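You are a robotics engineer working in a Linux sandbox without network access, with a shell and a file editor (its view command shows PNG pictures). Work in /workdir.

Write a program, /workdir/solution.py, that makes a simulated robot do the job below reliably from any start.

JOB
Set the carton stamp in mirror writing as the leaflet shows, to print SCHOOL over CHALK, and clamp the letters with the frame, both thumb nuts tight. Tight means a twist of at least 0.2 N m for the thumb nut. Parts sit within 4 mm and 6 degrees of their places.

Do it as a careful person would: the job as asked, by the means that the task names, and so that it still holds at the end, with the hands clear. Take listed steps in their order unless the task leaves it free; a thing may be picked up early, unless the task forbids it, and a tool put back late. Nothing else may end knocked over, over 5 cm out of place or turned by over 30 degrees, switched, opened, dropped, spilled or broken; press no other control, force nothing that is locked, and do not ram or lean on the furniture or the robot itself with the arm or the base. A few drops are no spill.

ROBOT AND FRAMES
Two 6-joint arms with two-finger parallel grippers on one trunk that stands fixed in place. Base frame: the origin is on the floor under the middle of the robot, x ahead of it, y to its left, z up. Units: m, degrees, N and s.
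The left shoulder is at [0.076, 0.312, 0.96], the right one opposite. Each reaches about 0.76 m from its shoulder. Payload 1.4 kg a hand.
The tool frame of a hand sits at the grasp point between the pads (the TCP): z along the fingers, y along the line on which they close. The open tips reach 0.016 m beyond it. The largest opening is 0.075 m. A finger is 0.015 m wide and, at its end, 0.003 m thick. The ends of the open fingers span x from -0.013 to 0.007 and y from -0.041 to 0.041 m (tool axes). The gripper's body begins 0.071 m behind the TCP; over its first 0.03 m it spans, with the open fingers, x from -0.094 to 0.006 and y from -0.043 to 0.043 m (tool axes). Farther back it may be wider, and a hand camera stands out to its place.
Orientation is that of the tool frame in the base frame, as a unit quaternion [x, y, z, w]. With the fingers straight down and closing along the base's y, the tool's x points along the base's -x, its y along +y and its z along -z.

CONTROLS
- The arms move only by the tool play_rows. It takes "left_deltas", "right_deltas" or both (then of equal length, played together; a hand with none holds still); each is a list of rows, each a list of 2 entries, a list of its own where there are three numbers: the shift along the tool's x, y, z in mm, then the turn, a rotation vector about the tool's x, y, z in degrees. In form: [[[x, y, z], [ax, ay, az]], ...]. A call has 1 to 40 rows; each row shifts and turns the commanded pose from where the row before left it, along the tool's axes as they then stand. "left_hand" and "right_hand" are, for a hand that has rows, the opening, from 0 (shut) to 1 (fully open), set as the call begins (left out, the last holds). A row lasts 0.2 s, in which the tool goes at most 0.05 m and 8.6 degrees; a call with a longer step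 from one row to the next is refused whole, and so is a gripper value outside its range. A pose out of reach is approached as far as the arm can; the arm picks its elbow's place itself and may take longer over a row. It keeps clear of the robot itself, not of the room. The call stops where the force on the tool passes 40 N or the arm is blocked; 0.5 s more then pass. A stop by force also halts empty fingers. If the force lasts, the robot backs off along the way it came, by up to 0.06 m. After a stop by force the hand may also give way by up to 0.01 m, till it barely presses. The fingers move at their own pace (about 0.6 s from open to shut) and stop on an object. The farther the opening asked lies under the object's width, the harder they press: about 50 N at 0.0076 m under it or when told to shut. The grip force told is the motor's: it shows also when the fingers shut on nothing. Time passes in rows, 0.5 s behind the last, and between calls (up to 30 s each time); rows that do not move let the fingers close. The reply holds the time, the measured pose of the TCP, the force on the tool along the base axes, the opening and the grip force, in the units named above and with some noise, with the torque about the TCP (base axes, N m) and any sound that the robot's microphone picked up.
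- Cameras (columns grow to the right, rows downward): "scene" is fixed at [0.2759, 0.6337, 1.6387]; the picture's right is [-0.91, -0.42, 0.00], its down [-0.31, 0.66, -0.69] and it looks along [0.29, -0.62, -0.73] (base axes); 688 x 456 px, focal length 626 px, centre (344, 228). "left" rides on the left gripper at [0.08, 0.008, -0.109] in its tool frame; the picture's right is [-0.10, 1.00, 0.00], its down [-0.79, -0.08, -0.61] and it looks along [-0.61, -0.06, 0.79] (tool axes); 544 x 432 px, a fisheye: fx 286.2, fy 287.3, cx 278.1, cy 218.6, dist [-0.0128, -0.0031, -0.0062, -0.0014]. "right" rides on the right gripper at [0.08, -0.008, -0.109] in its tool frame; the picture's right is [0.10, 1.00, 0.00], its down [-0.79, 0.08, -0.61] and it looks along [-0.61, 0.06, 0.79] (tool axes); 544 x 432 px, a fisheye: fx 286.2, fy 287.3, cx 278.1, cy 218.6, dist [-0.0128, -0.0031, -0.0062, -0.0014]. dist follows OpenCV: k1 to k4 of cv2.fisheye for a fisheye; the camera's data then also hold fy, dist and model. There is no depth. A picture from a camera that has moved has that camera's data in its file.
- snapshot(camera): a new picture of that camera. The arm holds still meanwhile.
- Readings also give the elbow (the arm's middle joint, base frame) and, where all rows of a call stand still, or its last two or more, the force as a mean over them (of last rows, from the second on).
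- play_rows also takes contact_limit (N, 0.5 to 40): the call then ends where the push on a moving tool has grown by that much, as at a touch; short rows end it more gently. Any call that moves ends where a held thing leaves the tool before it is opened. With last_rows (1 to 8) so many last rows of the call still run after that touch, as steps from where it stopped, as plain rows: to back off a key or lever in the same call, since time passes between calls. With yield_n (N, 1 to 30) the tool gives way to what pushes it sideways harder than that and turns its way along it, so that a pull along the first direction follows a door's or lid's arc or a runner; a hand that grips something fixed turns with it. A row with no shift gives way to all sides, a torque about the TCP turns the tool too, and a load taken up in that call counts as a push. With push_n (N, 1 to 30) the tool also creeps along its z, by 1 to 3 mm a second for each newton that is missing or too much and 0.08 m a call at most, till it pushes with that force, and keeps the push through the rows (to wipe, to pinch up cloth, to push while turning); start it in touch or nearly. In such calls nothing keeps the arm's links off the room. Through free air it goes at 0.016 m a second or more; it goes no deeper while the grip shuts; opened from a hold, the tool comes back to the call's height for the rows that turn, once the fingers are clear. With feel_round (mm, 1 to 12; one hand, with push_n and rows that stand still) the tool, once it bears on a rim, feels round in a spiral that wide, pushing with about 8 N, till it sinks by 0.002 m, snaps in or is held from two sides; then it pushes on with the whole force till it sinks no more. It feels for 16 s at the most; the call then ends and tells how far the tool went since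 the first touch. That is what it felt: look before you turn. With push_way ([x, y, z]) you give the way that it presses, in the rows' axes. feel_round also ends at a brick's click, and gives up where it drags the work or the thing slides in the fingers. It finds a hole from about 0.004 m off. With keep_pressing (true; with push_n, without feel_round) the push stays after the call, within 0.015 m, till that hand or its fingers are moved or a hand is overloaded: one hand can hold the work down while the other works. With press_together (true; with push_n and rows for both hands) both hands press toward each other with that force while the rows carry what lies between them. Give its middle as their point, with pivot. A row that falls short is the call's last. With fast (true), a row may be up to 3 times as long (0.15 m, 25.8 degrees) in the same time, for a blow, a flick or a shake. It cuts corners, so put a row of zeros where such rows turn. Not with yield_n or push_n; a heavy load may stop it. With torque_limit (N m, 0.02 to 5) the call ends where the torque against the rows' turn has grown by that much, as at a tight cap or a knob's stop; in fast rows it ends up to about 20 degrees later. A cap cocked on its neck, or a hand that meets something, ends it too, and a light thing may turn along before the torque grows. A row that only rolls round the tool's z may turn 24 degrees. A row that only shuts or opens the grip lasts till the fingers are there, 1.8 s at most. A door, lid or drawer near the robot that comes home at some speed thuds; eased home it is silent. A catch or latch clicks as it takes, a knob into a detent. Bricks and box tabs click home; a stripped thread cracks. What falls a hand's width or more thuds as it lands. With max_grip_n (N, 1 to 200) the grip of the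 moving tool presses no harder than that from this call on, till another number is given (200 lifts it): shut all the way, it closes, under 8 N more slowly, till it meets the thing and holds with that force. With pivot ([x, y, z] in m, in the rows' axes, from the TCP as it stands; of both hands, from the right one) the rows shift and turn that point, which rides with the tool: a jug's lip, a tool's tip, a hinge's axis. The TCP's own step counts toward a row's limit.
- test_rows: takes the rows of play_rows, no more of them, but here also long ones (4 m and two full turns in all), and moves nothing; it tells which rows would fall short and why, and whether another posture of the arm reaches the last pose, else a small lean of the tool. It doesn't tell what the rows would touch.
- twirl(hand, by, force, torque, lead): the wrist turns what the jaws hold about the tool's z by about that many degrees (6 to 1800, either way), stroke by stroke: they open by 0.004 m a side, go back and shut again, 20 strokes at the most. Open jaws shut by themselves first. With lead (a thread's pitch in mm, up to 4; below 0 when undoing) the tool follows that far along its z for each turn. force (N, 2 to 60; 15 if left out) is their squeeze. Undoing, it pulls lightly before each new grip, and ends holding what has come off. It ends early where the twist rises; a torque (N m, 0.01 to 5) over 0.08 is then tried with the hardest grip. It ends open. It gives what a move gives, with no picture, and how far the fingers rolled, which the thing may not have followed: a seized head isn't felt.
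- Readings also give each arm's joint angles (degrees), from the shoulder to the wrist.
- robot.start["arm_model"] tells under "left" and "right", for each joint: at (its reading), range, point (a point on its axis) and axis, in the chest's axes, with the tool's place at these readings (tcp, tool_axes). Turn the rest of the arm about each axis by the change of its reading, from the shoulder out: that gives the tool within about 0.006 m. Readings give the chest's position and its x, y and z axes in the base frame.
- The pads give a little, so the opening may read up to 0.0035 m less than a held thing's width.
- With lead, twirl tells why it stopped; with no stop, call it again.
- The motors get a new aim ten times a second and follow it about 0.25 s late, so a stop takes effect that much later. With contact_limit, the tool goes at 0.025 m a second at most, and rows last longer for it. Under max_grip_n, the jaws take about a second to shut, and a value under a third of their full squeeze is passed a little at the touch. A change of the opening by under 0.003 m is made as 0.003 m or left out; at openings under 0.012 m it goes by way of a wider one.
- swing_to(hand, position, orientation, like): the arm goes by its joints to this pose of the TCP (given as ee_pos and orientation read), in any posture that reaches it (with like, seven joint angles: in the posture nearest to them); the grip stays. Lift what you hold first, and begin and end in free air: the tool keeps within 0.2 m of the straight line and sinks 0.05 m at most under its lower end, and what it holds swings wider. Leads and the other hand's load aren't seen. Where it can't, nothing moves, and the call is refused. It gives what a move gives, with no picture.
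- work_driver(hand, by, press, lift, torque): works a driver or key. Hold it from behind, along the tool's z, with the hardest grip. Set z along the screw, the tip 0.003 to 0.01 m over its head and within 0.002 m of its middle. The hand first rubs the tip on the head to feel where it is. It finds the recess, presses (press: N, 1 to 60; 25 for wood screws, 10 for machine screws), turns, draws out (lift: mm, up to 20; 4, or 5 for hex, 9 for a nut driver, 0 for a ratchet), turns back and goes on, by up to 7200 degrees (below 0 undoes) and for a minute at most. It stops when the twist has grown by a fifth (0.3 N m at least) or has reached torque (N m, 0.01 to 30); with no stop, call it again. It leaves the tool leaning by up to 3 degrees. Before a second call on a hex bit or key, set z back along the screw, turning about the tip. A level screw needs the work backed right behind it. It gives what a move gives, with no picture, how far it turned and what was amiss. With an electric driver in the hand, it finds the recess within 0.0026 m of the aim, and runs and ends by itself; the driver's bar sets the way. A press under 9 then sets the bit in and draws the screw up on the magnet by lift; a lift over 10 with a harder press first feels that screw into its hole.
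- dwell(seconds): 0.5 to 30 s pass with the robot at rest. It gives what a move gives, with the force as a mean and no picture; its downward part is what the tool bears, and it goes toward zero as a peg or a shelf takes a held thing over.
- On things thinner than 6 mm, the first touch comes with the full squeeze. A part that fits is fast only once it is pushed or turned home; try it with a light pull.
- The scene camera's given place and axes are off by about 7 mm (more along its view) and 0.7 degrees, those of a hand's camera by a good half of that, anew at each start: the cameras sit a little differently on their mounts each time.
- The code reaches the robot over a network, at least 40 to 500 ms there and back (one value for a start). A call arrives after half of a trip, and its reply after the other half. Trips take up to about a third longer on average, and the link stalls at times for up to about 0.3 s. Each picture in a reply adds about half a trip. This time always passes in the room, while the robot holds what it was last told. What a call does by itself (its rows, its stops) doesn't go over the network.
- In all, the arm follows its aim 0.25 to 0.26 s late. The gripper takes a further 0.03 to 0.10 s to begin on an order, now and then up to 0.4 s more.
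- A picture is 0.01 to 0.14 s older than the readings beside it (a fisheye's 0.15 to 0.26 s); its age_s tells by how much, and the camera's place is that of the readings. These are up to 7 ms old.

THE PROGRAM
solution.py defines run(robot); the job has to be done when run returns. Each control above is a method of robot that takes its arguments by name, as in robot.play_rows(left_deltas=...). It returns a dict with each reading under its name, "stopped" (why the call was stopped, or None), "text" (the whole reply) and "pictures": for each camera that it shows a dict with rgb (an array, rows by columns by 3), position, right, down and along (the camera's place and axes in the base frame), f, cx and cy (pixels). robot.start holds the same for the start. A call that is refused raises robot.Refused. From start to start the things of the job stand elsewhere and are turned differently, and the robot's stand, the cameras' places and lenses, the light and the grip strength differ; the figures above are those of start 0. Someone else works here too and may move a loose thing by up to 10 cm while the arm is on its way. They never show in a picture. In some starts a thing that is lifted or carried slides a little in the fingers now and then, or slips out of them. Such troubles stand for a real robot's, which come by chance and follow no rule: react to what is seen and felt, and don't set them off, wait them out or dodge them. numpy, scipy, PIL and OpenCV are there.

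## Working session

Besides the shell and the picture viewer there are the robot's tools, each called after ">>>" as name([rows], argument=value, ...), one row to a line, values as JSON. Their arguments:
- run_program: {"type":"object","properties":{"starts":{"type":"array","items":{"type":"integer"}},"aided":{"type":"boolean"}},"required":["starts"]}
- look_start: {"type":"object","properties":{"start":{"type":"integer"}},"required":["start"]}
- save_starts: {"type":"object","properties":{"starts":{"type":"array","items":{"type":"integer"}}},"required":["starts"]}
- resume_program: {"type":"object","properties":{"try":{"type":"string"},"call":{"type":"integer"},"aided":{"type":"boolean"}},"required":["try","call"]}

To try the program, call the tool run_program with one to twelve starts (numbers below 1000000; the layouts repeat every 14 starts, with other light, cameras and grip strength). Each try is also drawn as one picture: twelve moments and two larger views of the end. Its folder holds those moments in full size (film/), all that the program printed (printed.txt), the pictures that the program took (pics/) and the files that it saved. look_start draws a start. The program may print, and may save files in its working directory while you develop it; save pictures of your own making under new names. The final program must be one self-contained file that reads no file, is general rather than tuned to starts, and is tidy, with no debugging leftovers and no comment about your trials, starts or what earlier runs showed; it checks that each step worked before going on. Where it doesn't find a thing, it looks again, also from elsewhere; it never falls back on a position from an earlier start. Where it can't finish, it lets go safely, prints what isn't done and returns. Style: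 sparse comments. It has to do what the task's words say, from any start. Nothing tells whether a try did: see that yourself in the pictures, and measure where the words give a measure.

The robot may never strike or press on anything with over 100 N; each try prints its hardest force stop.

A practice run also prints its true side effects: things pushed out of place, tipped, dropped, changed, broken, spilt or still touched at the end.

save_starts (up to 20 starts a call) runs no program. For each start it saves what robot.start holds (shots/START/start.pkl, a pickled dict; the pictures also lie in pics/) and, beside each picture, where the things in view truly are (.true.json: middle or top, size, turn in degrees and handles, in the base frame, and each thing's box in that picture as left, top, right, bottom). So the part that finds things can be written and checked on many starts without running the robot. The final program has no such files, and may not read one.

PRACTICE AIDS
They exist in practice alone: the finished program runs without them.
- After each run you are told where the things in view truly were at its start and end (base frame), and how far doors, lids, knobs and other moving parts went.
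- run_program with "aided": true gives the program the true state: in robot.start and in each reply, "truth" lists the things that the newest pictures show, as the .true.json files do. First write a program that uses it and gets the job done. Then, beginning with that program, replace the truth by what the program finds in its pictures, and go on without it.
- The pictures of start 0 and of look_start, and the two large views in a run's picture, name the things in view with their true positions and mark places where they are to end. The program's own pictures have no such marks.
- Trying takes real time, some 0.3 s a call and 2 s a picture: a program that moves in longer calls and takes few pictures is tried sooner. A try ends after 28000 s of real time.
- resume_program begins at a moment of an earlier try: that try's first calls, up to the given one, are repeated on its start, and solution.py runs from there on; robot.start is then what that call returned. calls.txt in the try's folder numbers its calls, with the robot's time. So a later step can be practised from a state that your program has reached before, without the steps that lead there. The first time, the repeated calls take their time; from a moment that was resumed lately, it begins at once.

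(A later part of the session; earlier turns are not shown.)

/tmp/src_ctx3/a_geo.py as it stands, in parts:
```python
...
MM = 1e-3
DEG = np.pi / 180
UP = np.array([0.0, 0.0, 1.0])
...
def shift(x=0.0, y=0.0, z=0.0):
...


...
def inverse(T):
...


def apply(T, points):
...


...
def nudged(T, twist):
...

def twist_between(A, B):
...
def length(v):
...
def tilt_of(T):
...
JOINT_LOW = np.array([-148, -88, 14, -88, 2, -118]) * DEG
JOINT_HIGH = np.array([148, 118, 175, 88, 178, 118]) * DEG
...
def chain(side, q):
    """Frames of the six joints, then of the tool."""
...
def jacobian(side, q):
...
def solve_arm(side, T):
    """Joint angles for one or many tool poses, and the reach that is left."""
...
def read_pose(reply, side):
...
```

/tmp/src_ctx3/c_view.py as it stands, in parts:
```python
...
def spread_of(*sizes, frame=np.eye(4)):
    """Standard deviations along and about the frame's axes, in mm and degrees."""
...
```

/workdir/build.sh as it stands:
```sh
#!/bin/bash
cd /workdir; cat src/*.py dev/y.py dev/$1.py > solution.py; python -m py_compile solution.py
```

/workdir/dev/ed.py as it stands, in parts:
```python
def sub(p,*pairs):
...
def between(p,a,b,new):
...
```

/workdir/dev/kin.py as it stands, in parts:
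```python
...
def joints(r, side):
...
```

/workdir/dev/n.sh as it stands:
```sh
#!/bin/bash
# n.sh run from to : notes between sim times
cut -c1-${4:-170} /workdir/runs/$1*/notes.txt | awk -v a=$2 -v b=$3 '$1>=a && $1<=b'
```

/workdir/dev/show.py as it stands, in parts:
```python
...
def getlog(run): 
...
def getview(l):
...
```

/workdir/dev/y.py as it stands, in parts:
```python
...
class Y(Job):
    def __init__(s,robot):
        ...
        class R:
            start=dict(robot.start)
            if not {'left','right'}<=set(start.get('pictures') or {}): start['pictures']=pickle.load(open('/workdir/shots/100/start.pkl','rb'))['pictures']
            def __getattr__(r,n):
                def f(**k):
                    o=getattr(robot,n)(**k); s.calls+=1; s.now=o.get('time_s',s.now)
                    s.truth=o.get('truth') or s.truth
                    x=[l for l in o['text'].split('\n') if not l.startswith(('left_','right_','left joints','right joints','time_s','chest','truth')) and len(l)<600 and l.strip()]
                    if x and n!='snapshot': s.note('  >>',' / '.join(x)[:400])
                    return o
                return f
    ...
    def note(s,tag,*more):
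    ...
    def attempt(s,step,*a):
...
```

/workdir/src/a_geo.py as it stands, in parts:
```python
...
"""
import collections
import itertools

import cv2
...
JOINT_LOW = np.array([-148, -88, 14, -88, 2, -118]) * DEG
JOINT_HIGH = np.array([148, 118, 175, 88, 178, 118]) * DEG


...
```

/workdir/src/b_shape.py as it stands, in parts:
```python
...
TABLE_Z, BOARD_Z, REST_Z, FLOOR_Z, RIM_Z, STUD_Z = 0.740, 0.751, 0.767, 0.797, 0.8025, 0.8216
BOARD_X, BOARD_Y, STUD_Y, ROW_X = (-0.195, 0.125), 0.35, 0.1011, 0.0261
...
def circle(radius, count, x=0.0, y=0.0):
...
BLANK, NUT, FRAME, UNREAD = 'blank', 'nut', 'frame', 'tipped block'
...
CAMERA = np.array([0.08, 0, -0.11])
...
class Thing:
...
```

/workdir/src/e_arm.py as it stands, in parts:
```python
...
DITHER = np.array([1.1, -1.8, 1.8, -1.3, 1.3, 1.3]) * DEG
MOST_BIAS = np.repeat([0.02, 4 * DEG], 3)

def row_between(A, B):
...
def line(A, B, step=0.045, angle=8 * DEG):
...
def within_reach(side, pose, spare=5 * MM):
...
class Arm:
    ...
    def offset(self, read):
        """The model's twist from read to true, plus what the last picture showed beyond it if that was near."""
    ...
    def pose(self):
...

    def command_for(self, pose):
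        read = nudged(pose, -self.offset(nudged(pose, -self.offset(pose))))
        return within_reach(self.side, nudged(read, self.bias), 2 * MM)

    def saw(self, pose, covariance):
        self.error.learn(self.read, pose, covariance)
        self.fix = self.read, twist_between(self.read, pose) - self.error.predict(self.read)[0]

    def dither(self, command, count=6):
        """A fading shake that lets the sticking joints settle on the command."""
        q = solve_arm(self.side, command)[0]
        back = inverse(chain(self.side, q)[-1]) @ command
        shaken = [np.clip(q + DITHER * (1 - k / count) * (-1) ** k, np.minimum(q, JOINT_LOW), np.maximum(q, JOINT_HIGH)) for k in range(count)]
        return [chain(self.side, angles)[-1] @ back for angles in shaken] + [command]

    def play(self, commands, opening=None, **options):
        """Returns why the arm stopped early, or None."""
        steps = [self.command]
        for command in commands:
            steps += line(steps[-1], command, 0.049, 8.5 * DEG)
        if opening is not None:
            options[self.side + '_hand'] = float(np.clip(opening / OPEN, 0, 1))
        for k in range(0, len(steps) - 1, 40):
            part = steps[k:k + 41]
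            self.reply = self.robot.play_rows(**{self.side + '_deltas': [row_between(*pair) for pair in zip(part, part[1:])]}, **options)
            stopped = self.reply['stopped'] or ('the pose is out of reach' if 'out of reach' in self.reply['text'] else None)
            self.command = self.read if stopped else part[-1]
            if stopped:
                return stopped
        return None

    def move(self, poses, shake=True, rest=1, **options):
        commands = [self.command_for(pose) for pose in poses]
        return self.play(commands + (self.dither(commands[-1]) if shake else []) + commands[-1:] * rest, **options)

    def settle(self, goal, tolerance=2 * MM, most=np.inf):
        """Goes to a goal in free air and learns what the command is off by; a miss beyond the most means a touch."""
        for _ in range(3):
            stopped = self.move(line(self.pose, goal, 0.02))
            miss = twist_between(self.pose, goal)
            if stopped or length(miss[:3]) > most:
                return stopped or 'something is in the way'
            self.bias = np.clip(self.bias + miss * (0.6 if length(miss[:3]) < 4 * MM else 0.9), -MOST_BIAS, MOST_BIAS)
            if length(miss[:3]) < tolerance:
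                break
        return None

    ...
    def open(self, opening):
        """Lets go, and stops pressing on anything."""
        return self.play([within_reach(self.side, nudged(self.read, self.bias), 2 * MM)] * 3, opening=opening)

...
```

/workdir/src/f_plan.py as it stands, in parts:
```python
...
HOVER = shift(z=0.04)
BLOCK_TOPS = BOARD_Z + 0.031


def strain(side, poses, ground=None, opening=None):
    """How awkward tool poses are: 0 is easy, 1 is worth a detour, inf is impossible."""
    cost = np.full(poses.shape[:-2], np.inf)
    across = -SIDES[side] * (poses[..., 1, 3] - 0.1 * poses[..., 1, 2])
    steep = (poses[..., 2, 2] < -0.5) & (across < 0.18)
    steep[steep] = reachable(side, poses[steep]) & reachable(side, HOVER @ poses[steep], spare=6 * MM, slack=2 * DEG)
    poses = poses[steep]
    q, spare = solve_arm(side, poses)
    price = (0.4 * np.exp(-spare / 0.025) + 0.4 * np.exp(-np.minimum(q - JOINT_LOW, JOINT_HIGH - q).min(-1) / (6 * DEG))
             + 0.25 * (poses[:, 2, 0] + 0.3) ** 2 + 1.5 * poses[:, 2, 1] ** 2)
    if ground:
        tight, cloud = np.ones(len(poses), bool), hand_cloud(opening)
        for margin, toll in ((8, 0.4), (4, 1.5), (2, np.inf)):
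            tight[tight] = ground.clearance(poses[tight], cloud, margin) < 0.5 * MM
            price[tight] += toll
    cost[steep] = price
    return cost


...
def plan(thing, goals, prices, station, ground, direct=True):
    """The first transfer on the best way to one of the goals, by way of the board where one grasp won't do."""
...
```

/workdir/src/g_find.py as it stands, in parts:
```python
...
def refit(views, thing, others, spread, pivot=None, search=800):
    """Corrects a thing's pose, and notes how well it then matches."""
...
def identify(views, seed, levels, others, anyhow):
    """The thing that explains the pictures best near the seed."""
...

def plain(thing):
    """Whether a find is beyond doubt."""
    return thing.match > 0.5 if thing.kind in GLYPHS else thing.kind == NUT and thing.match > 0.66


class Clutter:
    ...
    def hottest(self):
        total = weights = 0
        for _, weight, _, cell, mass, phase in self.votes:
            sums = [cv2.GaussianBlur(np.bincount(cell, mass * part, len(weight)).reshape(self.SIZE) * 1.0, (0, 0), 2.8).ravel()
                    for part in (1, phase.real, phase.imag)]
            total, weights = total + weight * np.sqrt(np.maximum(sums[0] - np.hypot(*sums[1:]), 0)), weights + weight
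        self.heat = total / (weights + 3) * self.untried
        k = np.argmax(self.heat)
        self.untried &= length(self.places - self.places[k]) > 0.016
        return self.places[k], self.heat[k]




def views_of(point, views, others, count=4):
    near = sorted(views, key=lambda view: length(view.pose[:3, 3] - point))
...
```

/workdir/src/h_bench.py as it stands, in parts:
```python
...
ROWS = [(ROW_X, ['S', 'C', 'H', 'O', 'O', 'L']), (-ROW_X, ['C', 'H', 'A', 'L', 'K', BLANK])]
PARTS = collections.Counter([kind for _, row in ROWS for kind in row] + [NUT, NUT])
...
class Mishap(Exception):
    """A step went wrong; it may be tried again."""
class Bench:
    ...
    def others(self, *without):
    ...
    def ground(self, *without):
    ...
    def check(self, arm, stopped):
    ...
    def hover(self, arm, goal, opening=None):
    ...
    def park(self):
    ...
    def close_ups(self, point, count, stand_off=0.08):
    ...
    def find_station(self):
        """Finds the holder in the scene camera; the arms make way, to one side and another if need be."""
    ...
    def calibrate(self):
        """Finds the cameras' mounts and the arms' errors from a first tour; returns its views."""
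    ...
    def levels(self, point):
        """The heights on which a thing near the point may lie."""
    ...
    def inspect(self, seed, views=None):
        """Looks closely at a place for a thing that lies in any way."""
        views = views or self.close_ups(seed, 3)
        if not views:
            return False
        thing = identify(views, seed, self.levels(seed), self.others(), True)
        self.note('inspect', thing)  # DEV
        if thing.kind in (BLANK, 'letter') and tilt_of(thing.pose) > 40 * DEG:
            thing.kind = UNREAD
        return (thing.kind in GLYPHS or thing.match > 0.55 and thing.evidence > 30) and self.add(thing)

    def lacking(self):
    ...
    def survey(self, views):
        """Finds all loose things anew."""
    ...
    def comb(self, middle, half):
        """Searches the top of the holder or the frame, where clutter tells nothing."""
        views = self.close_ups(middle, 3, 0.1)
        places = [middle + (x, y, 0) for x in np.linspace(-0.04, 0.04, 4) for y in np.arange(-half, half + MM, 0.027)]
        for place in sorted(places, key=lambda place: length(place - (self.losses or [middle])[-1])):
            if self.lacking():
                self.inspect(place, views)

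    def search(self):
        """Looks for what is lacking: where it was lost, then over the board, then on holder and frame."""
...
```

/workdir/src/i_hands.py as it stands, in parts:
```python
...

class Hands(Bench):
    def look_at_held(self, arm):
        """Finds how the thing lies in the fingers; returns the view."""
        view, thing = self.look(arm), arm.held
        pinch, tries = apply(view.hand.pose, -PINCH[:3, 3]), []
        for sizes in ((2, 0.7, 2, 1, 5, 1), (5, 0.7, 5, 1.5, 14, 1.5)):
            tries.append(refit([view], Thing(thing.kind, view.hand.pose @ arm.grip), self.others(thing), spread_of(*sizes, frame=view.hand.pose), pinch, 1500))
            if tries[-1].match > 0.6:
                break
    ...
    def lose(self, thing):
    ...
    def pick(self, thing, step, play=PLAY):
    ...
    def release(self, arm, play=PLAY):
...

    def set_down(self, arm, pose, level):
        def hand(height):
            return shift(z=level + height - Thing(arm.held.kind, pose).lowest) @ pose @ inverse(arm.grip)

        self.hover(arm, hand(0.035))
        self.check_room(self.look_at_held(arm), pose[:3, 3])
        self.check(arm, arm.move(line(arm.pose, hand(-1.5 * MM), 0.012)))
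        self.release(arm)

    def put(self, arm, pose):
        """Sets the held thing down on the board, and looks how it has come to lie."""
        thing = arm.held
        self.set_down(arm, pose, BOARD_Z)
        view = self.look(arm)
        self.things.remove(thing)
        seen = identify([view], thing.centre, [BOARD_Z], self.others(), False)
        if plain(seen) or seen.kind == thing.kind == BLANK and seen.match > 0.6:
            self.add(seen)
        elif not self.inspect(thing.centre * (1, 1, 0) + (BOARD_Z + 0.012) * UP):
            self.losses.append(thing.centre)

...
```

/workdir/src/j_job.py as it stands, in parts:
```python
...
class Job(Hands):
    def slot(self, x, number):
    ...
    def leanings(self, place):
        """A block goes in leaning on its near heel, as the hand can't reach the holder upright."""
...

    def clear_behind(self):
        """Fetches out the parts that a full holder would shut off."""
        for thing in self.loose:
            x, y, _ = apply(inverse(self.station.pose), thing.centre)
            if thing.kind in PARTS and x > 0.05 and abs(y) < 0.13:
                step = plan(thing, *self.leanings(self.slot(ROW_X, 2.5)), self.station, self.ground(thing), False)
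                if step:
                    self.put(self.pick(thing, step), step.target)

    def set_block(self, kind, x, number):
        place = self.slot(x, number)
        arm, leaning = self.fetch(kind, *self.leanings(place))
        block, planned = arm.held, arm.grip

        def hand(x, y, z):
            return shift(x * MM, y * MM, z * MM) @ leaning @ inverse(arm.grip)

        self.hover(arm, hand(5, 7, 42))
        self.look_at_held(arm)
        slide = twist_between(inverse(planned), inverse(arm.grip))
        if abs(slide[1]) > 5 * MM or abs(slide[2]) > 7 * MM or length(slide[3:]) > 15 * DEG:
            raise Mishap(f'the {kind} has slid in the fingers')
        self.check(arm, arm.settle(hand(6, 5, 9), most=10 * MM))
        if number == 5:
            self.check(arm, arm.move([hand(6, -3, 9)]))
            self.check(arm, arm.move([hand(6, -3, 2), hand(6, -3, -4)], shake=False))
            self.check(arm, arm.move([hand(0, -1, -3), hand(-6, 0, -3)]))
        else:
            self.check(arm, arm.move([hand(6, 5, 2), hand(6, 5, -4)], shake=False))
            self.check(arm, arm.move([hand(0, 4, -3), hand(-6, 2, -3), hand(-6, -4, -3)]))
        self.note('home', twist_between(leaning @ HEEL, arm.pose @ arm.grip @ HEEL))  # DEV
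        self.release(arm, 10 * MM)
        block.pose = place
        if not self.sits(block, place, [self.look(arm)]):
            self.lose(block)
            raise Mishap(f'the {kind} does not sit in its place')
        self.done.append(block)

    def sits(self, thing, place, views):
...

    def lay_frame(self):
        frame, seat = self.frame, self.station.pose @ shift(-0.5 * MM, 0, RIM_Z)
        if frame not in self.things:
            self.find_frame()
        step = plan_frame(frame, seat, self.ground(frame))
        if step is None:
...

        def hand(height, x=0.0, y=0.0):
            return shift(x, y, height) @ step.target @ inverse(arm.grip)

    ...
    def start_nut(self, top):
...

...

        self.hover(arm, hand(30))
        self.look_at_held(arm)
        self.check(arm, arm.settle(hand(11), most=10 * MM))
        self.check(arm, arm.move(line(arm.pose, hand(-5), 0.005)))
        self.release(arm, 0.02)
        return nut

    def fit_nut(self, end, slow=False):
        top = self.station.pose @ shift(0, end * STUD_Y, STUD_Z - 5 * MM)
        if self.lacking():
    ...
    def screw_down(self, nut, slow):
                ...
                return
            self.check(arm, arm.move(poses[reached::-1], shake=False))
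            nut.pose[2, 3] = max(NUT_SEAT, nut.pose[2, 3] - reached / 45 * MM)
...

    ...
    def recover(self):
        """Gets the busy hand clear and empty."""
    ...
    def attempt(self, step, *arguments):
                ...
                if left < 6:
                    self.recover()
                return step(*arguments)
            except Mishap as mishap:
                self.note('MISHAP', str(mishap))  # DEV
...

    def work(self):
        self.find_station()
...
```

```bash
cd /workdir/dev && OMP_NUM_THREADS=1 python show.py 021_start3 96 97 98 99 && python - <<'E'
from show import *
log=getlog('021_start3')
for ids in ((96,),(97,),(98,),(99,),(97,98,99),(107,),(108,),(109,),(107,108,109)):
    vs=[getview(log[i]) for i in ids]; th=[Thing(k,p) for k,p in log[ids[-1]]['things']]; st=th[0]
    seed=apply(st.pose,(-.12,.193,.763)); others=[t for t in th if length(t.centre-seed)>.02]
    t=identify(vs,seed,[BOARD_Z],others,False); print(ids,[round(v.match,2) for v in vs],t.kind,round(t.match,2),round(t.evidence),(apply(inverse(st.pose),t.centre)*1e3).round(1))
E
```

```text
(96,) [np.float64(0.66)] nut 0.67 19 [-119.8  191.7  758.6]
(97,) [np.float64(0.51)] nut 0.81 28 [-120.3  194.8  758.5]
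(98,) [np.float64(0.65)] nut 0.78 26 [-118.5  191.2  758.6]
(99,) [np.float64(0.56)] nut 0.79 24 [-120.2  192.2  758.4]
(97, 98, 99) [np.float64(0.51), np.float64(0.65), np.float64(0.56)] nut 0.52 22 [-119.8  192.3  759.2]
(107,) [np.float64(0.52)] nut 0.79 27 [-121.1  197.4  758.3]
(108,) [np.float64(0.68)] nut 0.8 28 [-118.7  191.2  758.7]
(109,) [np.float64(0.62)] nut 0.75 22 [-121.3  193.9  758.4]
(107, 108, 109) [np.float64(0.52), np.float64(0.68), np.float64(0.62)] nut 0.4 2 [-120.3  195.9  757.6]
```

View /workdir/tmp/a.png

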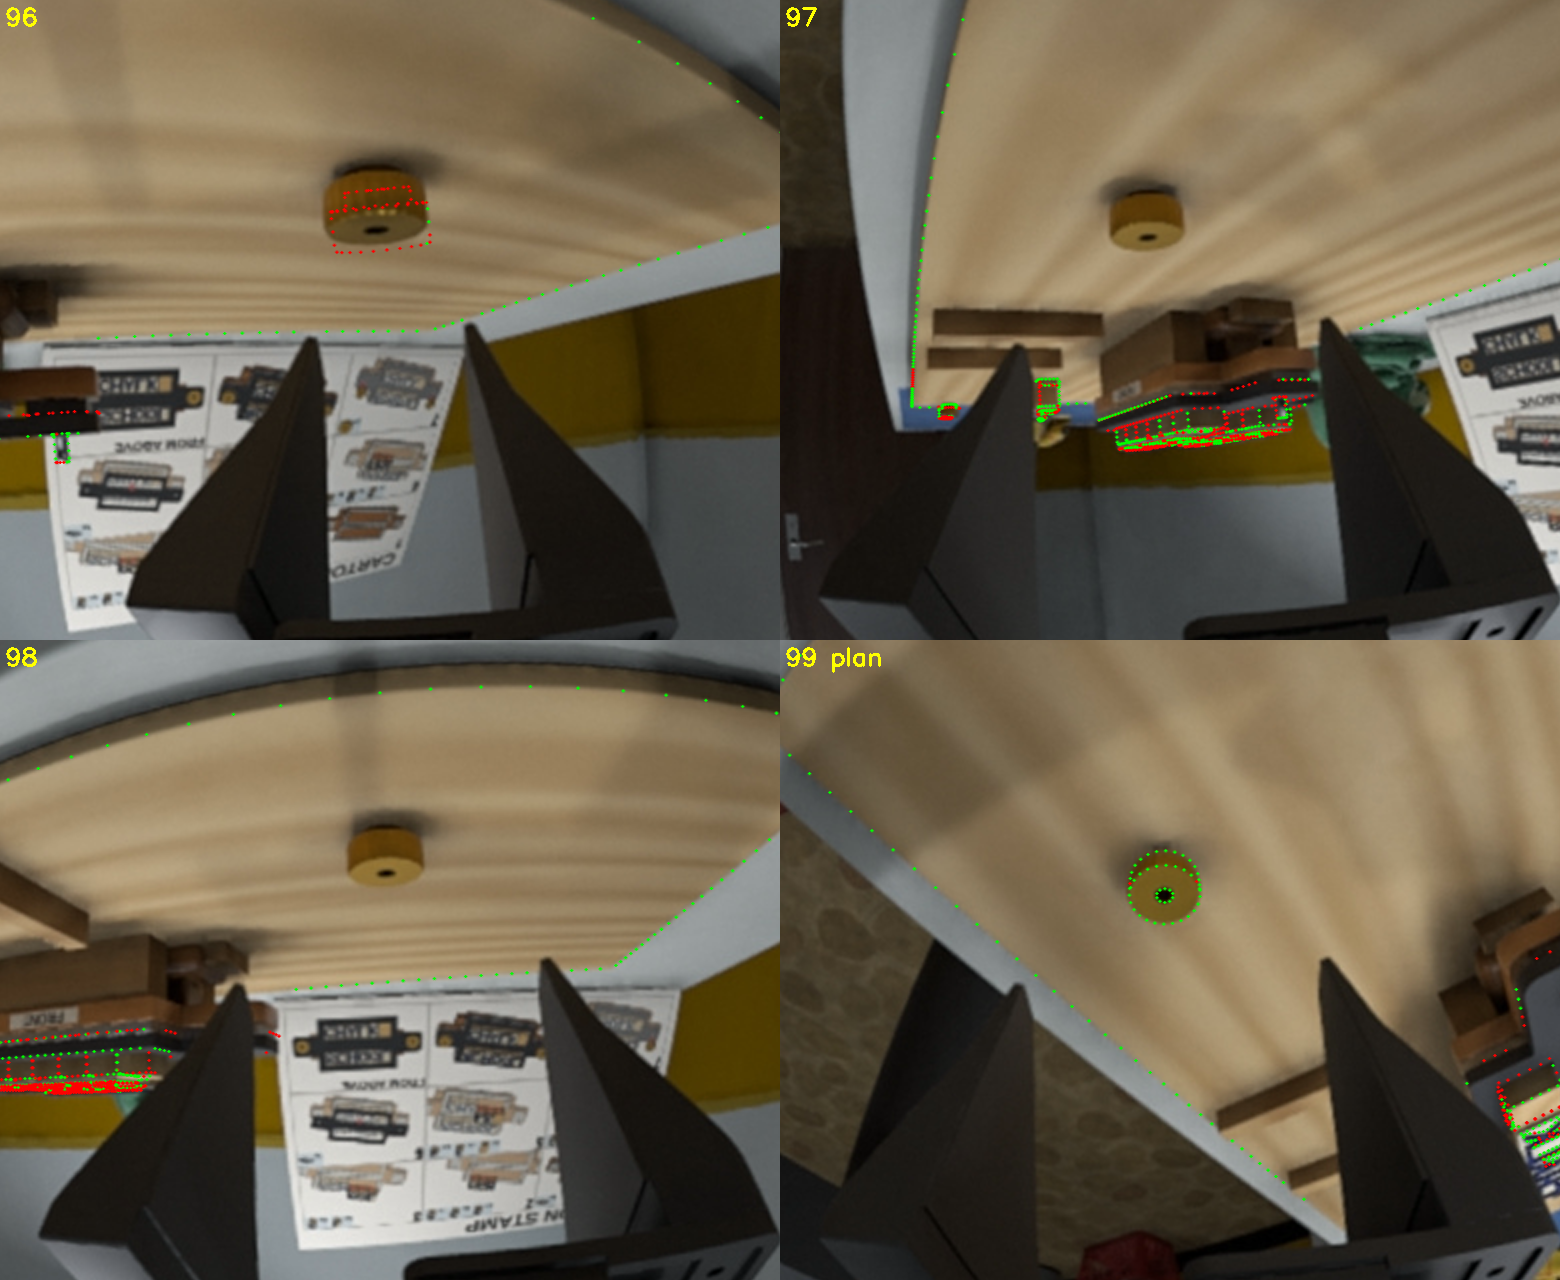

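```bash
cd /workdir && cat > dev/q.py <<'E'
from show import *
log=getlog('021_start3'); K=np.array([80,80,80,12,10,10.])
for i,l in enumerate(log[:80]):
    if l['tag']=='home' and i%3==0:
        side=l['cam']; T=shift(z=-.04)@read_pose(l['read'],side); q=solve_arm(side,T)[0]; J=jacobian(side,q); C=(J/K@J.T)[:3,:3]
        print(side,(q/DEG).round(),'err',abs(chain(side,q)[-1]-T).max().round(6),'C',(C*1e3).round(1).ravel(),'F',np.linalg.solve(C,np.array([-6,-4,-3])*MM),np.linalg.solve(C,np.array([0,0,-4])*MM))
E
cd dev && OMP_NUM_THREADS=1 python q.py | cut -c1-260; grep -h " home " ../runs/021_start*/notes.txt | cut -c1-80
```

```text
right [ 18.  57.  58.  41.  56. -69.] err 0.0 C [ 6.1 -1.   2.9 -1.   6.   1.9  2.9  1.9  5.9] F [-1.4  -1.06  0.53] [ 0.61  0.45 -1.13]
right [ 21.  59.  54.  42.  57. -67.] err 0.0 C [ 6.1 -1.1  2.9 -1.1  6.1  2.   2.9  2.   6.1] F [-1.44 -1.1   0.55] [ 0.6   0.46 -1.09]
right [ 23.  61.  50.  43.  58. -65.] err 0.0 C [ 6.1 -1.2  2.9 -1.2  6.1  2.1  2.9  2.1  6.3] F [-1.46 -1.13  0.56] [ 0.58  0.47 -1.05]
right [ 24.  65.  45.  44.  58. -63.] err 0.0 C [ 6.2 -1.3  2.9 -1.3  6.1  2.2  2.9  2.2  6.5] F [-1.46 -1.16  0.57] [ 0.57  0.48 -1.03]
left [-22.  67.  40.  52. 120.  67.] err 0.0 C [ 6.2  1.   2.7  1.   6.3 -1.9  2.7 -1.9  5.9] F [-0.68 -0.65 -0.41] [ 0.52 -0.4  -1.04]
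left [-22.  66.  41.  51. 121.  67.] err 0.0 C [ 6.2  1.   2.7  1.   6.2 -1.9  2.7 -1.9  6. ] F [-0.68 -0.65 -0.41] [ 0.52 -0.4  -1.04]
left [-20.  63.  46.  50. 121.  69.] err 0.0 C [ 6.2  1.   2.7  1.   6.2 -1.8  2.7 -1.8  5.8] F [-0.69 -0.66 -0.41] [ 0.53 -0.4  -1.07]
left [-32.  61.  52.  40. 116.  57.] err 0.0 C [ 6.6  1.   2.8  1.   6.  -2.5  2.8 -2.5  6.1] F [-0.56 -0.8  -0.56] [ 0.55 -0.55 -1.12]
right [ 23.  46.  79.  29.  57. -65.] err 0.0 C [ 6.4 -0.7  3.  -0.7  5.5  2.1  3.   2.1  5.4] F [-1.38 -1.16  0.65] [ 0.71  0.62 -1.37]
right [ 27.  50.  70.  37.  66. -62.] err 0.0 C [ 6.4 -0.6  2.9 -0.6  6.   2.   2.9  2.   5.4] F [-1.24 -0.96  0.48] [ 0.63  0.5  -1.28]
left [-29.  56.  59.  44. 111.  62.] err 0.0 C [ 6.5  0.5  2.7  0.5  6.2 -1.9  2.7 -1.9  5.2] F [-0.65 -0.75 -0.52] [ 0.54 -0.42 -1.21]
left [-27.  54.  64.  42. 112.  63.] err 0.0 C [ 6.5  0.4  2.8  0.4  6.1 -1.9  2.8 -1.9  5. ] F [-0.65 -0.77 -0.53] [ 0.57 -0.42 -1.27]
158 c56 #27 home [-0.3 -0.8 1.0 0.7 -1.3 0.1]
230 c87 #33 home [-0.3 -0.7 0.3 0.8 -1.5 -0.1]
266 c105 #36 home [-1.0 -1.1 3.7 0.7 -1.2 0.4]
305 c123 #39 home [-0.5 -0.5 -0.8 0.8 -1.4 0.2]
345 c140 #42 home [-0.9 -3.9 3.1 -0.2 -1.0 0.2]
451 c184 #54 home [0.6 -3.9 -0.7 -0.2 -1.4 0.2]
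485 c201 #57 home [-0.4 -1.9 0.5 -0.7 -1.4 -0.3]
521 c217 #60 home [-1.6 -1.3 1.8 0.2 -0.8 0.3]
556 c232 #63 home [-0.4 -0.4 0.6 0.7 -1.3 0.5]
629 c262 #69 home [0.0 -1.4 2.2 0.9 -1.2 0.0]
665 c278 #72 home [-1.2 -2.2 1.3 -0.2 -0.9 0.2]
723 c305 #78 home [-0.7 -2.6 1.0 0.1 -1.1 0.3]
768 c323 #81 home [-1.1 -1.0 1.3 -0.2 -1.2 0.0]
214 c73 #33 home [-0.1 -1.1 1.8 0.6 -1.3 0.2]
355 c135 #48 home [-0.1 -2.0 1.0 0.6 -1.4 0.2]
388 c150 #51 home [-0.2 -0.8 1.2 0.5 -1.5 0.4]
420 c165 #54 home [0.4 -0.9 -0.7 0.6 -1.2 0.3]
509 c204 #64 home [-0.9 -3.6 3.3 -0.1 -1.0 0.3]
543 c221 #67 home [-1.3 -1.5 0.7 -0.6 -1.1 -0.1]
581 c237 #70 home [-0.0 -0.5 0.8 0.8 -1.4 0.3]
614 c252 #73 home [-0.2 -0.7 0.1 0.5 -1.2 0.2]
714 c289 #83 home [-0.3 -0.6 -0.3 0.8 -1.3 0.3]
791 c322 #89 home [-0.6 -0.5 0.1 0.8 -1.3 0.3]
882 c359 #98 home [-0.8 -1.9 0.4 0.6 -1.2 0.1]
920 c376 #101 home [-0.9 -1.8 1.1 -0.4 -1.3 0.1]
```

```bash
cd /workdir && python - <<'E'
exec(open('/workdir/dev/ed.py').read())
sub('src/a_geo.py',"JOINT_HIGH = np.array([148, 118, 175, 88, 178, 118]) * DEG\n","JOINT_HIGH = np.array([148, 118, 148, 88, 178, 118]) * DEG  # the elbow ends where the hand would meet the shoulder\n",
"import collections\n","import collections\nimport copy\n")
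sub('src/e_arm.py',"MOST_BIAS =","FADING = (1 - np.arange(7) / 6) * (-1) ** np.arange(7)\nSTIFFNESS = np.array([80, 80, 80, 12, 10, 10])  # of the joints, N m per radian\nMOST_BIAS =")
between('src/e_arm.py',"    def command_for(self, pose):","    def saw(",'''    def command_for(self, pose, push=(0, 0, 0), shake=0.0):
        """The command that leads to a pose and bears on from there with a force."""
        read = nudged(pose, -self.offset(nudged(pose, -self.offset(pose))))
        q = solve_arm(self.side, within_reach(self.side, nudged(read, self.bias), 2 * MM))[0]
        q = q + np.dot(push, jacobian(self.side, q)[:3]) / STIFFNESS + DITHER * shake
        return chain(self.side, np.clip(q, JOINT_LOW, JOINT_HIGH))[-1]

''')
between('src/e_arm.py',"    def dither(","    def play(","")
between('src/e_arm.py',"    def move(","    def settle(",'''    def move(self, poses, shake=True, rest=1, push=(0, 0, 0), jitter=0.0, **options):
        """A fading shake at the end, or a jitter all the way, frees the sticking joints."""
        shakes = [jitter * (-1) ** k for k in range(len(poses), 0, -1)] + list(FADING) * shake + [0] * rest
        poses = list(poses) + [poses[-1]] * len(shakes)
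        return self.play([self.command_for(pose, push, amount) for pose, amount in zip(poses, shakes)], **options)

''')
sub('src/e_arm.py',"""            self.reply = self.robot.play_rows(**{self.side + '_deltas': [row_between(*pair) for pair in zip(part, part[1:])]}, **options)
""","""            try:
                self.reply = self.robot.play_rows(**{self.side + '_deltas': [row_between(*pair) for pair in zip(part, part[1:])]}, **options)
            except self.robot.Refused as refusal:
                return str(refusal)
""","""            if stopped or length(miss[:3]) > most:
                return stopped or 'something is in the way'
""","""            if stopped or length(miss[:3]) > most:
                self.miss = miss  # DEV
                return stopped or 'something is in the way'
""","""        return self.play([within_reach(self.side, nudged(self.read, self.bias), 2 * MM)] * 3, opening=opening)""","""        return self.move([self.pose], shake=False, rest=2, opening=opening)""")
sub('src/f_plan.py',"""    steep = (poses[..., 2, 2] < -0.5) & (across < 0.18)
""","""    eyes = poses[..., :3, :3] @ CAMERA + poses[..., :3, 3]
    steep = (poses[..., 2, 2] < -0.5) & (across < 0.18) & (abs(eyes[..., :2]).max(-1) > TRUNK)
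""","BLOCK_TOPS = BOARD_Z + 0.031\n","BLOCK_TOPS = BOARD_Z + 0.031\nTRUNK = 0.215\n","0.025)\n\n\n\n\nGAZES","0.025)\n\n\nGAZES")
sub('src/g_find.py',"self.heat[k]\n\n\n\n\n","self.heat[k]\n\n\n","def plain(thing):",'''def aligned(view, thing, others):
    """The view with the small error of its place taken up, so that it shows the thing where it is said to be."""
    seen, view = refit([view], Thing(thing.kind, thing.pose), others, spread_of(2.5, 2.5, 0, 0, 0, 0)), copy.copy(view)
    view.pose = thing.pose @ inverse(seen.pose) @ view.pose
    return view


def plain(thing):''')
sub('src/h_bench.py',"""        thing = identify(views, seed, self.levels(seed), self.others(), True)
""","""        levels, others = self.levels(seed), self.others()
        thing = identify(views, seed, levels, others, True)
        if 0.35 < thing.match < 0.62:
            self.note('inspect0', thing)  # DEV
            thing = identify([aligned(view, thing, others) for view in views], thing.centre, levels, others, True)
""","""        if stopped:
            raise Mishap(f'the {arm.side} arm stopped: {stopped}')
""","""        if stopped:
            self.note('miss', getattr(arm, 'miss', None), arm.bias)  # DEV
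            raise Mishap(f'the {arm.side} arm stopped: {stopped}')
""")
sub('src/i_hands.py',"if plain(seen) or seen.kind == thing.kind == BLANK and seen.match > 0.6:","if plain(seen) or seen.kind == thing.kind and seen.match > 0.6:",
"""    def set_down(self, arm, pose, level):""",'''    def feel_down(self, arm, seat, force, enough):
        """Presses the held thing lightly down, feeling round about, till it has sunk to its seat."""
        goal, spots, trim, before = seat @ inverse(arm.grip), list(FEELERS), np.zeros(2), np.inf
        while True:
            off = twist_between(goal, arm.pose)
            self.note('feel', off)  # DEV
            if off[2] > before - 2 * MM:
                trim = np.clip(trim + 0.6 * (spots.pop(0) - off[:2]), -4 * MM, 4 * MM)
            if off[2] < enough or not spots:
                return off[2] < enough
            before = min(before, off[2])
            rub = [shift(*point + trim + spots[0], off[2]) @ goal for point in circle(MM, 8)]
            self.check(arm, arm.move(rub + [shift(*trim + spots[0], off[2]) @ goal], push=-force * UP, jitter=0.7))

    def set_down(self, arm, pose, level):''',
"""        self.check(arm, arm.move(line(arm.pose, hand(-1.5 * MM), 0.012)))""","""        self.check(arm, arm.move(line(arm.pose, hand(0), 0.012), push=-0.4 * UP))""",
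"class Hands(Bench):","FEELERS = np.vstack([np.zeros((1, 2)), circle(1.6 * MM, 6), circle(3 * MM, 9)])\n\n\nclass Hands(Bench):")
between('src/j_job.py',"        if number == 5:","        self.note('home'",'''        if number == 5:
            self.check(arm, arm.move([hand(6, 0, 9)], push=(0, -0.6, 0)))
            self.check(arm, arm.move([hand(6, 0, 4), hand(6, 0, 0)], push=(0, -0.5, -1)))
        else:
            self.check(arm, arm.move([hand(6, 5, 4), hand(6, 5, 0)], shake=False, push=(0, 0, -1)))
            self.check(arm, arm.move([hand(3, 4, 0), hand(0, 3, 0)], shake=False, push=(-0.8, 0, -1.2)))
        self.check(arm, arm.move([hand(0, 0, 0)] * 2, push=(-1, -0.8 * (number < 5), -1.2)))
''')
between('src/j_job.py',"        def hand(height, x=0.0, y=0.0):","        self.release(arm)\n        if not self.sits(frame",'''        def hand(height):
            return shift(z=height + low) @ step.target @ inverse(arm.grip)

        self.hover(arm, hand(0.045))
        for _ in range(2):
            self.look_at_held(arm)
            self.check(arm, arm.settle(hand(0.032), most=10 * MM))
        self.feel_down(arm, step.target, 2, 2.5 * MM + low)
''')
between('src/j_job.py',"        self.hover(arm, hand(30))","        self.release(arm, 0.02)",'''        self.hover(arm, hand(30))
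        for height in (16, 10):
            self.look_at_held(arm)
            self.check(arm, arm.settle(hand(height), most=10 * MM))
        if not self.feel_down(arm, target, 3, 2.4 * MM):
            self.look_at_held(arm)
            if not self.feel_down(arm, target, 3, 3.5 * MM):
                raise Mishap('the nut does not go on its stud')
''')
sub('src/j_job.py',"arm.move(poses[reached::-1], shake=False)","arm.move(shift(z=3 * MM) @ poses[reached::-1], shake=False)")
E
cat src/j_job.py | sed -n 1,30p >/dev/null; python - <<'E'
exec(open('/workdir/dev/ed.py').read())
between('src/j_job.py',"    def clear_behind(self):","    def set_block(",'''    def block_at(self, x, number):
        return next((t for t in self.done if length(t.pose[:3, 3] - self.slot(x, number)[:3, 3]) < MM), None)

    def on_stud(self, end):
        axis = apply(self.station.pose, (0, end * STUD_Y, 0))
        return next((t for t in self.things if t.kind == NUT and length((t.centre - axis)[:2]) < 3.5 * MM and tilt_of(t.pose) < 15 * DEG), None)

    def tidy(self):
        """Finds what is lacking, and fetches out what lies loose on the holder or would be shut off behind it."""
        self.search()
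        places = {thing: apply(inverse(self.station.pose), thing.centre) for thing in self.loose if thing not in (self.on_stud(1), self.on_stud(-1))}
        for thing, (x, y, z) in sorted(places.items(), key=lambda item: -item[1][1] - 3 * item[1][2]):
            if abs(y) < 0.13 and (z > FLOOR_Z or x > 0.05 and thing.kind in (*PARTS, UNREAD) and not self.done):
                step = plan(thing, *self.leanings(self.slot(ROW_X, 2.5)), self.station, self.ground(thing), False)
                if step:
                    self.put(self.pick(thing, step), step.target)

''')
between('src/j_job.py',"    def lay_frame(self):","    def lay_frame(self):",'''    def proofread(self):
        """Checks every letter; one that is amiss comes out again, with those that follow it."""
        views = self.close_ups(apply(self.station.pose, 0.826 * UP), 2, 0.06)
        for x, row in ROWS:
            blocks = [self.block_at(x, number) for number in range(len(row))]
            amiss = [not any(self.sits(block, block.pose, [view]) for view in views) for block in blocks]
            if any(amiss):
                first = amiss.index(True)
                self.done = [t for t in self.done if t not in blocks[first:]]
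                for block in itertools.compress(blocks, amiss):
                    self.lose(block)

''')
sub('src/j_job.py',"""        if self.lacking():
            self.search()
        nut = next((t for t in self.things if t.kind == NUT and length((t.centre - top[:3, 3])[:2]) < 3.5 * MM), None) or self.start_nut(top)
""","""        nut = self.on_stud(end) or self.start_nut(top)
""","""                    self.recover()
""","""                    self.recover()
                self.tidy()
""")
between('src/j_job.py',"    def work(self):",None,'''    def vacancies(self):
        return [(kind, x, number) for x, row in ROWS for number, kind in enumerate(row) if not self.block_at(x, number)]

    def work(self):
        self.find_station()
        self.survey(self.calibrate())
        self.finish()  # DEV
    def finish(self):  # DEV
        for _ in range(3):
            for vacancy in self.vacancies():
                self.attempt(self.set_block, *vacancy)
            self.attempt(self.proofread)
            if not self.vacancies():
                break
        else:
            raise Mishap('the letters do not stay in their places')
        self.attempt(self.lay_frame)
        for end, slow in ((1, False), (-1, False), (1, True)):
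            self.attempt(self.fit_nut, end, slow)
        self.park()


''')
sub('dev/y.py',"            start=dict(robot.start)\n","            start=dict(robot.start); Refused=robot.Refused\n")
E
./build.sh full
```

```text
(no output)
```

>>> run_program(starts=[1,12], aided=true)

```text
start 1: the program ran to its end; ended at 1684 s after 721 calls; force stops 0; side effects: none; picture: runs/027_start1/film.png
truly, at the start (base frame, m): letter s block middle [0.641, -0.172, 0.766], turned -100.0 degrees; letter c block middle [0.466, 0.165, 0.766], turned 87.0 degrees; letter h block middle [0.587, -0.234, 0.766], turned 174.0 degrees; letter o block middle [0.561, 0.181, 0.766], turned 32.0 degrees; letter o block middle [0.47, -0.2, 0.766], turned -90.0 degrees; letter l block middle [0.465, 0.362, 0.755], turned 97.0 degrees; letter c block middle [0.547, 0.229, 0.766], turned -79.0 degrees; letter h block middle [0.648, -0.248, 0.766], turned 3.0 degrees; letter a block middle [0.602, -0.311, 0.766], turned -172.0 degrees; letter l block middle [0.496, 0.206, 0.766], turned -178.0 degrees; letter k block middle [0.592, 0.306, 0.766], turned -35.0 degrees; blank block middle [0.69, 0.245, 0.764], turned -37.0 degrees; clamp frame middle [0.47, -0.02, 0.771], turned -90.0 degrees; thumb nut middle [0.558, 0.343, 0.752], turned 175.0 degrees; thumb nut middle [0.51, -0.38, 0.752], turned -50.0 degrees; letter e block middle [0.54, -0.26, 0.766], turned -90.0 degrees
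truly, at the end (base frame, m): letter s block middle [0.631, -0.07, 0.812], turned -91.0 degrees; letter c block middle [0.631, -0.05, 0.812], turned -91.0 degrees; letter h block middle [0.631, -0.03, 0.812], turned -91.0 degrees; letter o block middle [0.632, -0.011, 0.812], turned -91.0 degrees; letter o block middle [0.632, 0.009, 0.812], turned -91.0 degrees; letter l block middle [0.579, -0.01, 0.812], turned -91.0 degrees; letter c block middle [0.579, -0.069, 0.812], turned -91.0 degrees; letter h block middle [0.579, -0.049, 0.812], turned 89.0 degrees; letter a block middle [0.579, -0.03, 0.812], turned -91.0 degrees; letter l block middle [0.632, 0.029, 0.812], turned -91.0 degrees; letter k block middle [0.58, 0.01, 0.812], turned -91.0 degrees; blank block middle [0.58, 0.03, 0.81], turned -91.0 degrees; clamp frame middle [0.606, -0.022, 0.807], turned -91.0 degrees; thumb nut middle [0.606, 0.081, 0.818], turned -50.0 degrees; thumb nut middle [0.604, -0.121, 0.818], turned -22.0 degrees; letter e block middle [0.54, -0.26, 0.766], turned -90.0 degrees
219 c77 #36 MISHAP the right arm stopped: something is in the way
1199 c501 #100 MISHAP the left arm stopped: something is in the way
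finished 1683.7 721 117

start 12: the program ran to its end; ended at 1485 s after 560 calls; force stops 0; side effects: stamp nut is still touched; picture: runs/027_start12/film.png
truly, at the start (base frame, m): letter s block middle [0.606, -0.066, 0.766], turned 157.0 degrees; letter c block middle [0.518, 0.181, 0.766], turned 144.0 degrees; letter h block middle [0.546, -0.366, 0.766], turned -15.0 degrees; letter o block middle [0.6, 0.044, 0.766], turned 148.0 degrees; letter o block middle [0.597, -0.322, 0.766], turned 52.0 degrees; letter l block middle [0.573, 0.108, 0.766], turned 158.0 degrees; letter c block middle [0.593, 0.163, 0.766], turned -101.0 degrees; letter h block middle [0.355, -0.342, 0.766], turned -92.0 degrees; letter a block middle [0.474, -0.444, 0.766], turned -126.0 degrees; letter l block middle [0.362, 0.22, 0.766], turned 47.0 degrees; letter k block middle [0.469, 0.132, 0.766], turned 4.0 degrees; blank block middle [0.515, 0.246, 0.758], turned -47.0 degrees; clamp frame middle [0.37, -0.12, 0.771], turned -90.0 degrees; thumb nut middle [0.459, 0.244, 0.747], turned 124.0 degrees; thumb nut middle [0.287, -0.435, 0.752], turned -95.0 degrees; letter e block middle [0.44, -0.36, 0.766], turned -90.0 degrees
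truly, at the end (base frame, m): letter s block middle [0.531, -0.171, 0.812], turned -90.0 degrees; letter c block middle [0.479, -0.17, 0.812], turned -91.0 degrees; letter h block middle [0.531, -0.131, 0.812], turned 89.0 degrees; letter o block middle [0.531, -0.111, 0.812], turned 89.0 degrees; letter o block middle [0.532, -0.091, 0.812], turned 89.0 degrees; letter l block middle [0.532, -0.071, 0.812], turned -90.0 degrees; letter c block middle [0.531, -0.151, 0.812], turned -91.0 degrees; letter h block middle [0.479, -0.15, 0.812], turned -91.0 degrees; letter a block middle [0.479, -0.13, 0.812], turned -91.0 degrees; letter l block middle [0.48, -0.111, 0.812], turned -91.0 degrees; letter k block middle [0.48, -0.091, 0.812], turned -91.0 degrees; blank block middle [0.48, -0.069, 0.81], turned -90.0 degrees; clamp frame middle [0.506, -0.12, 0.807], turned -91.0 degrees; thumb nut middle [0.506, -0.019, 0.818], turned 135.0 degrees; thumb nut middle [0.351, 0.029, 0.786], turned 73.0 degrees; stamp kit board middle [0.47, -0.12, 0.762], turned -90.0 degrees
369 c88 #44 MISHAP the S is not where it was
1439 c533 #108 MISHAP the right arm stopped: the pose is out of reach
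1443 c535 #108 MISHAP the right arm stopped: the pose is out of reach
1451 c540 #109 MISHAP the right arm stopped: the pose is out of reach
1460 c545 #110 MISHAP the right arm stopped: the pose is out of reach
1468 c550 #111 MISHAP the right arm stopped: the pose is out of reach
1476 c555 #112 MISHAP the right arm stopped: the pose is out of reach
1485 c560 #113 MISHAP the right arm stopped: the pose is out of reach
GAVE UP the right arm stopped: the pose is out of reach
```

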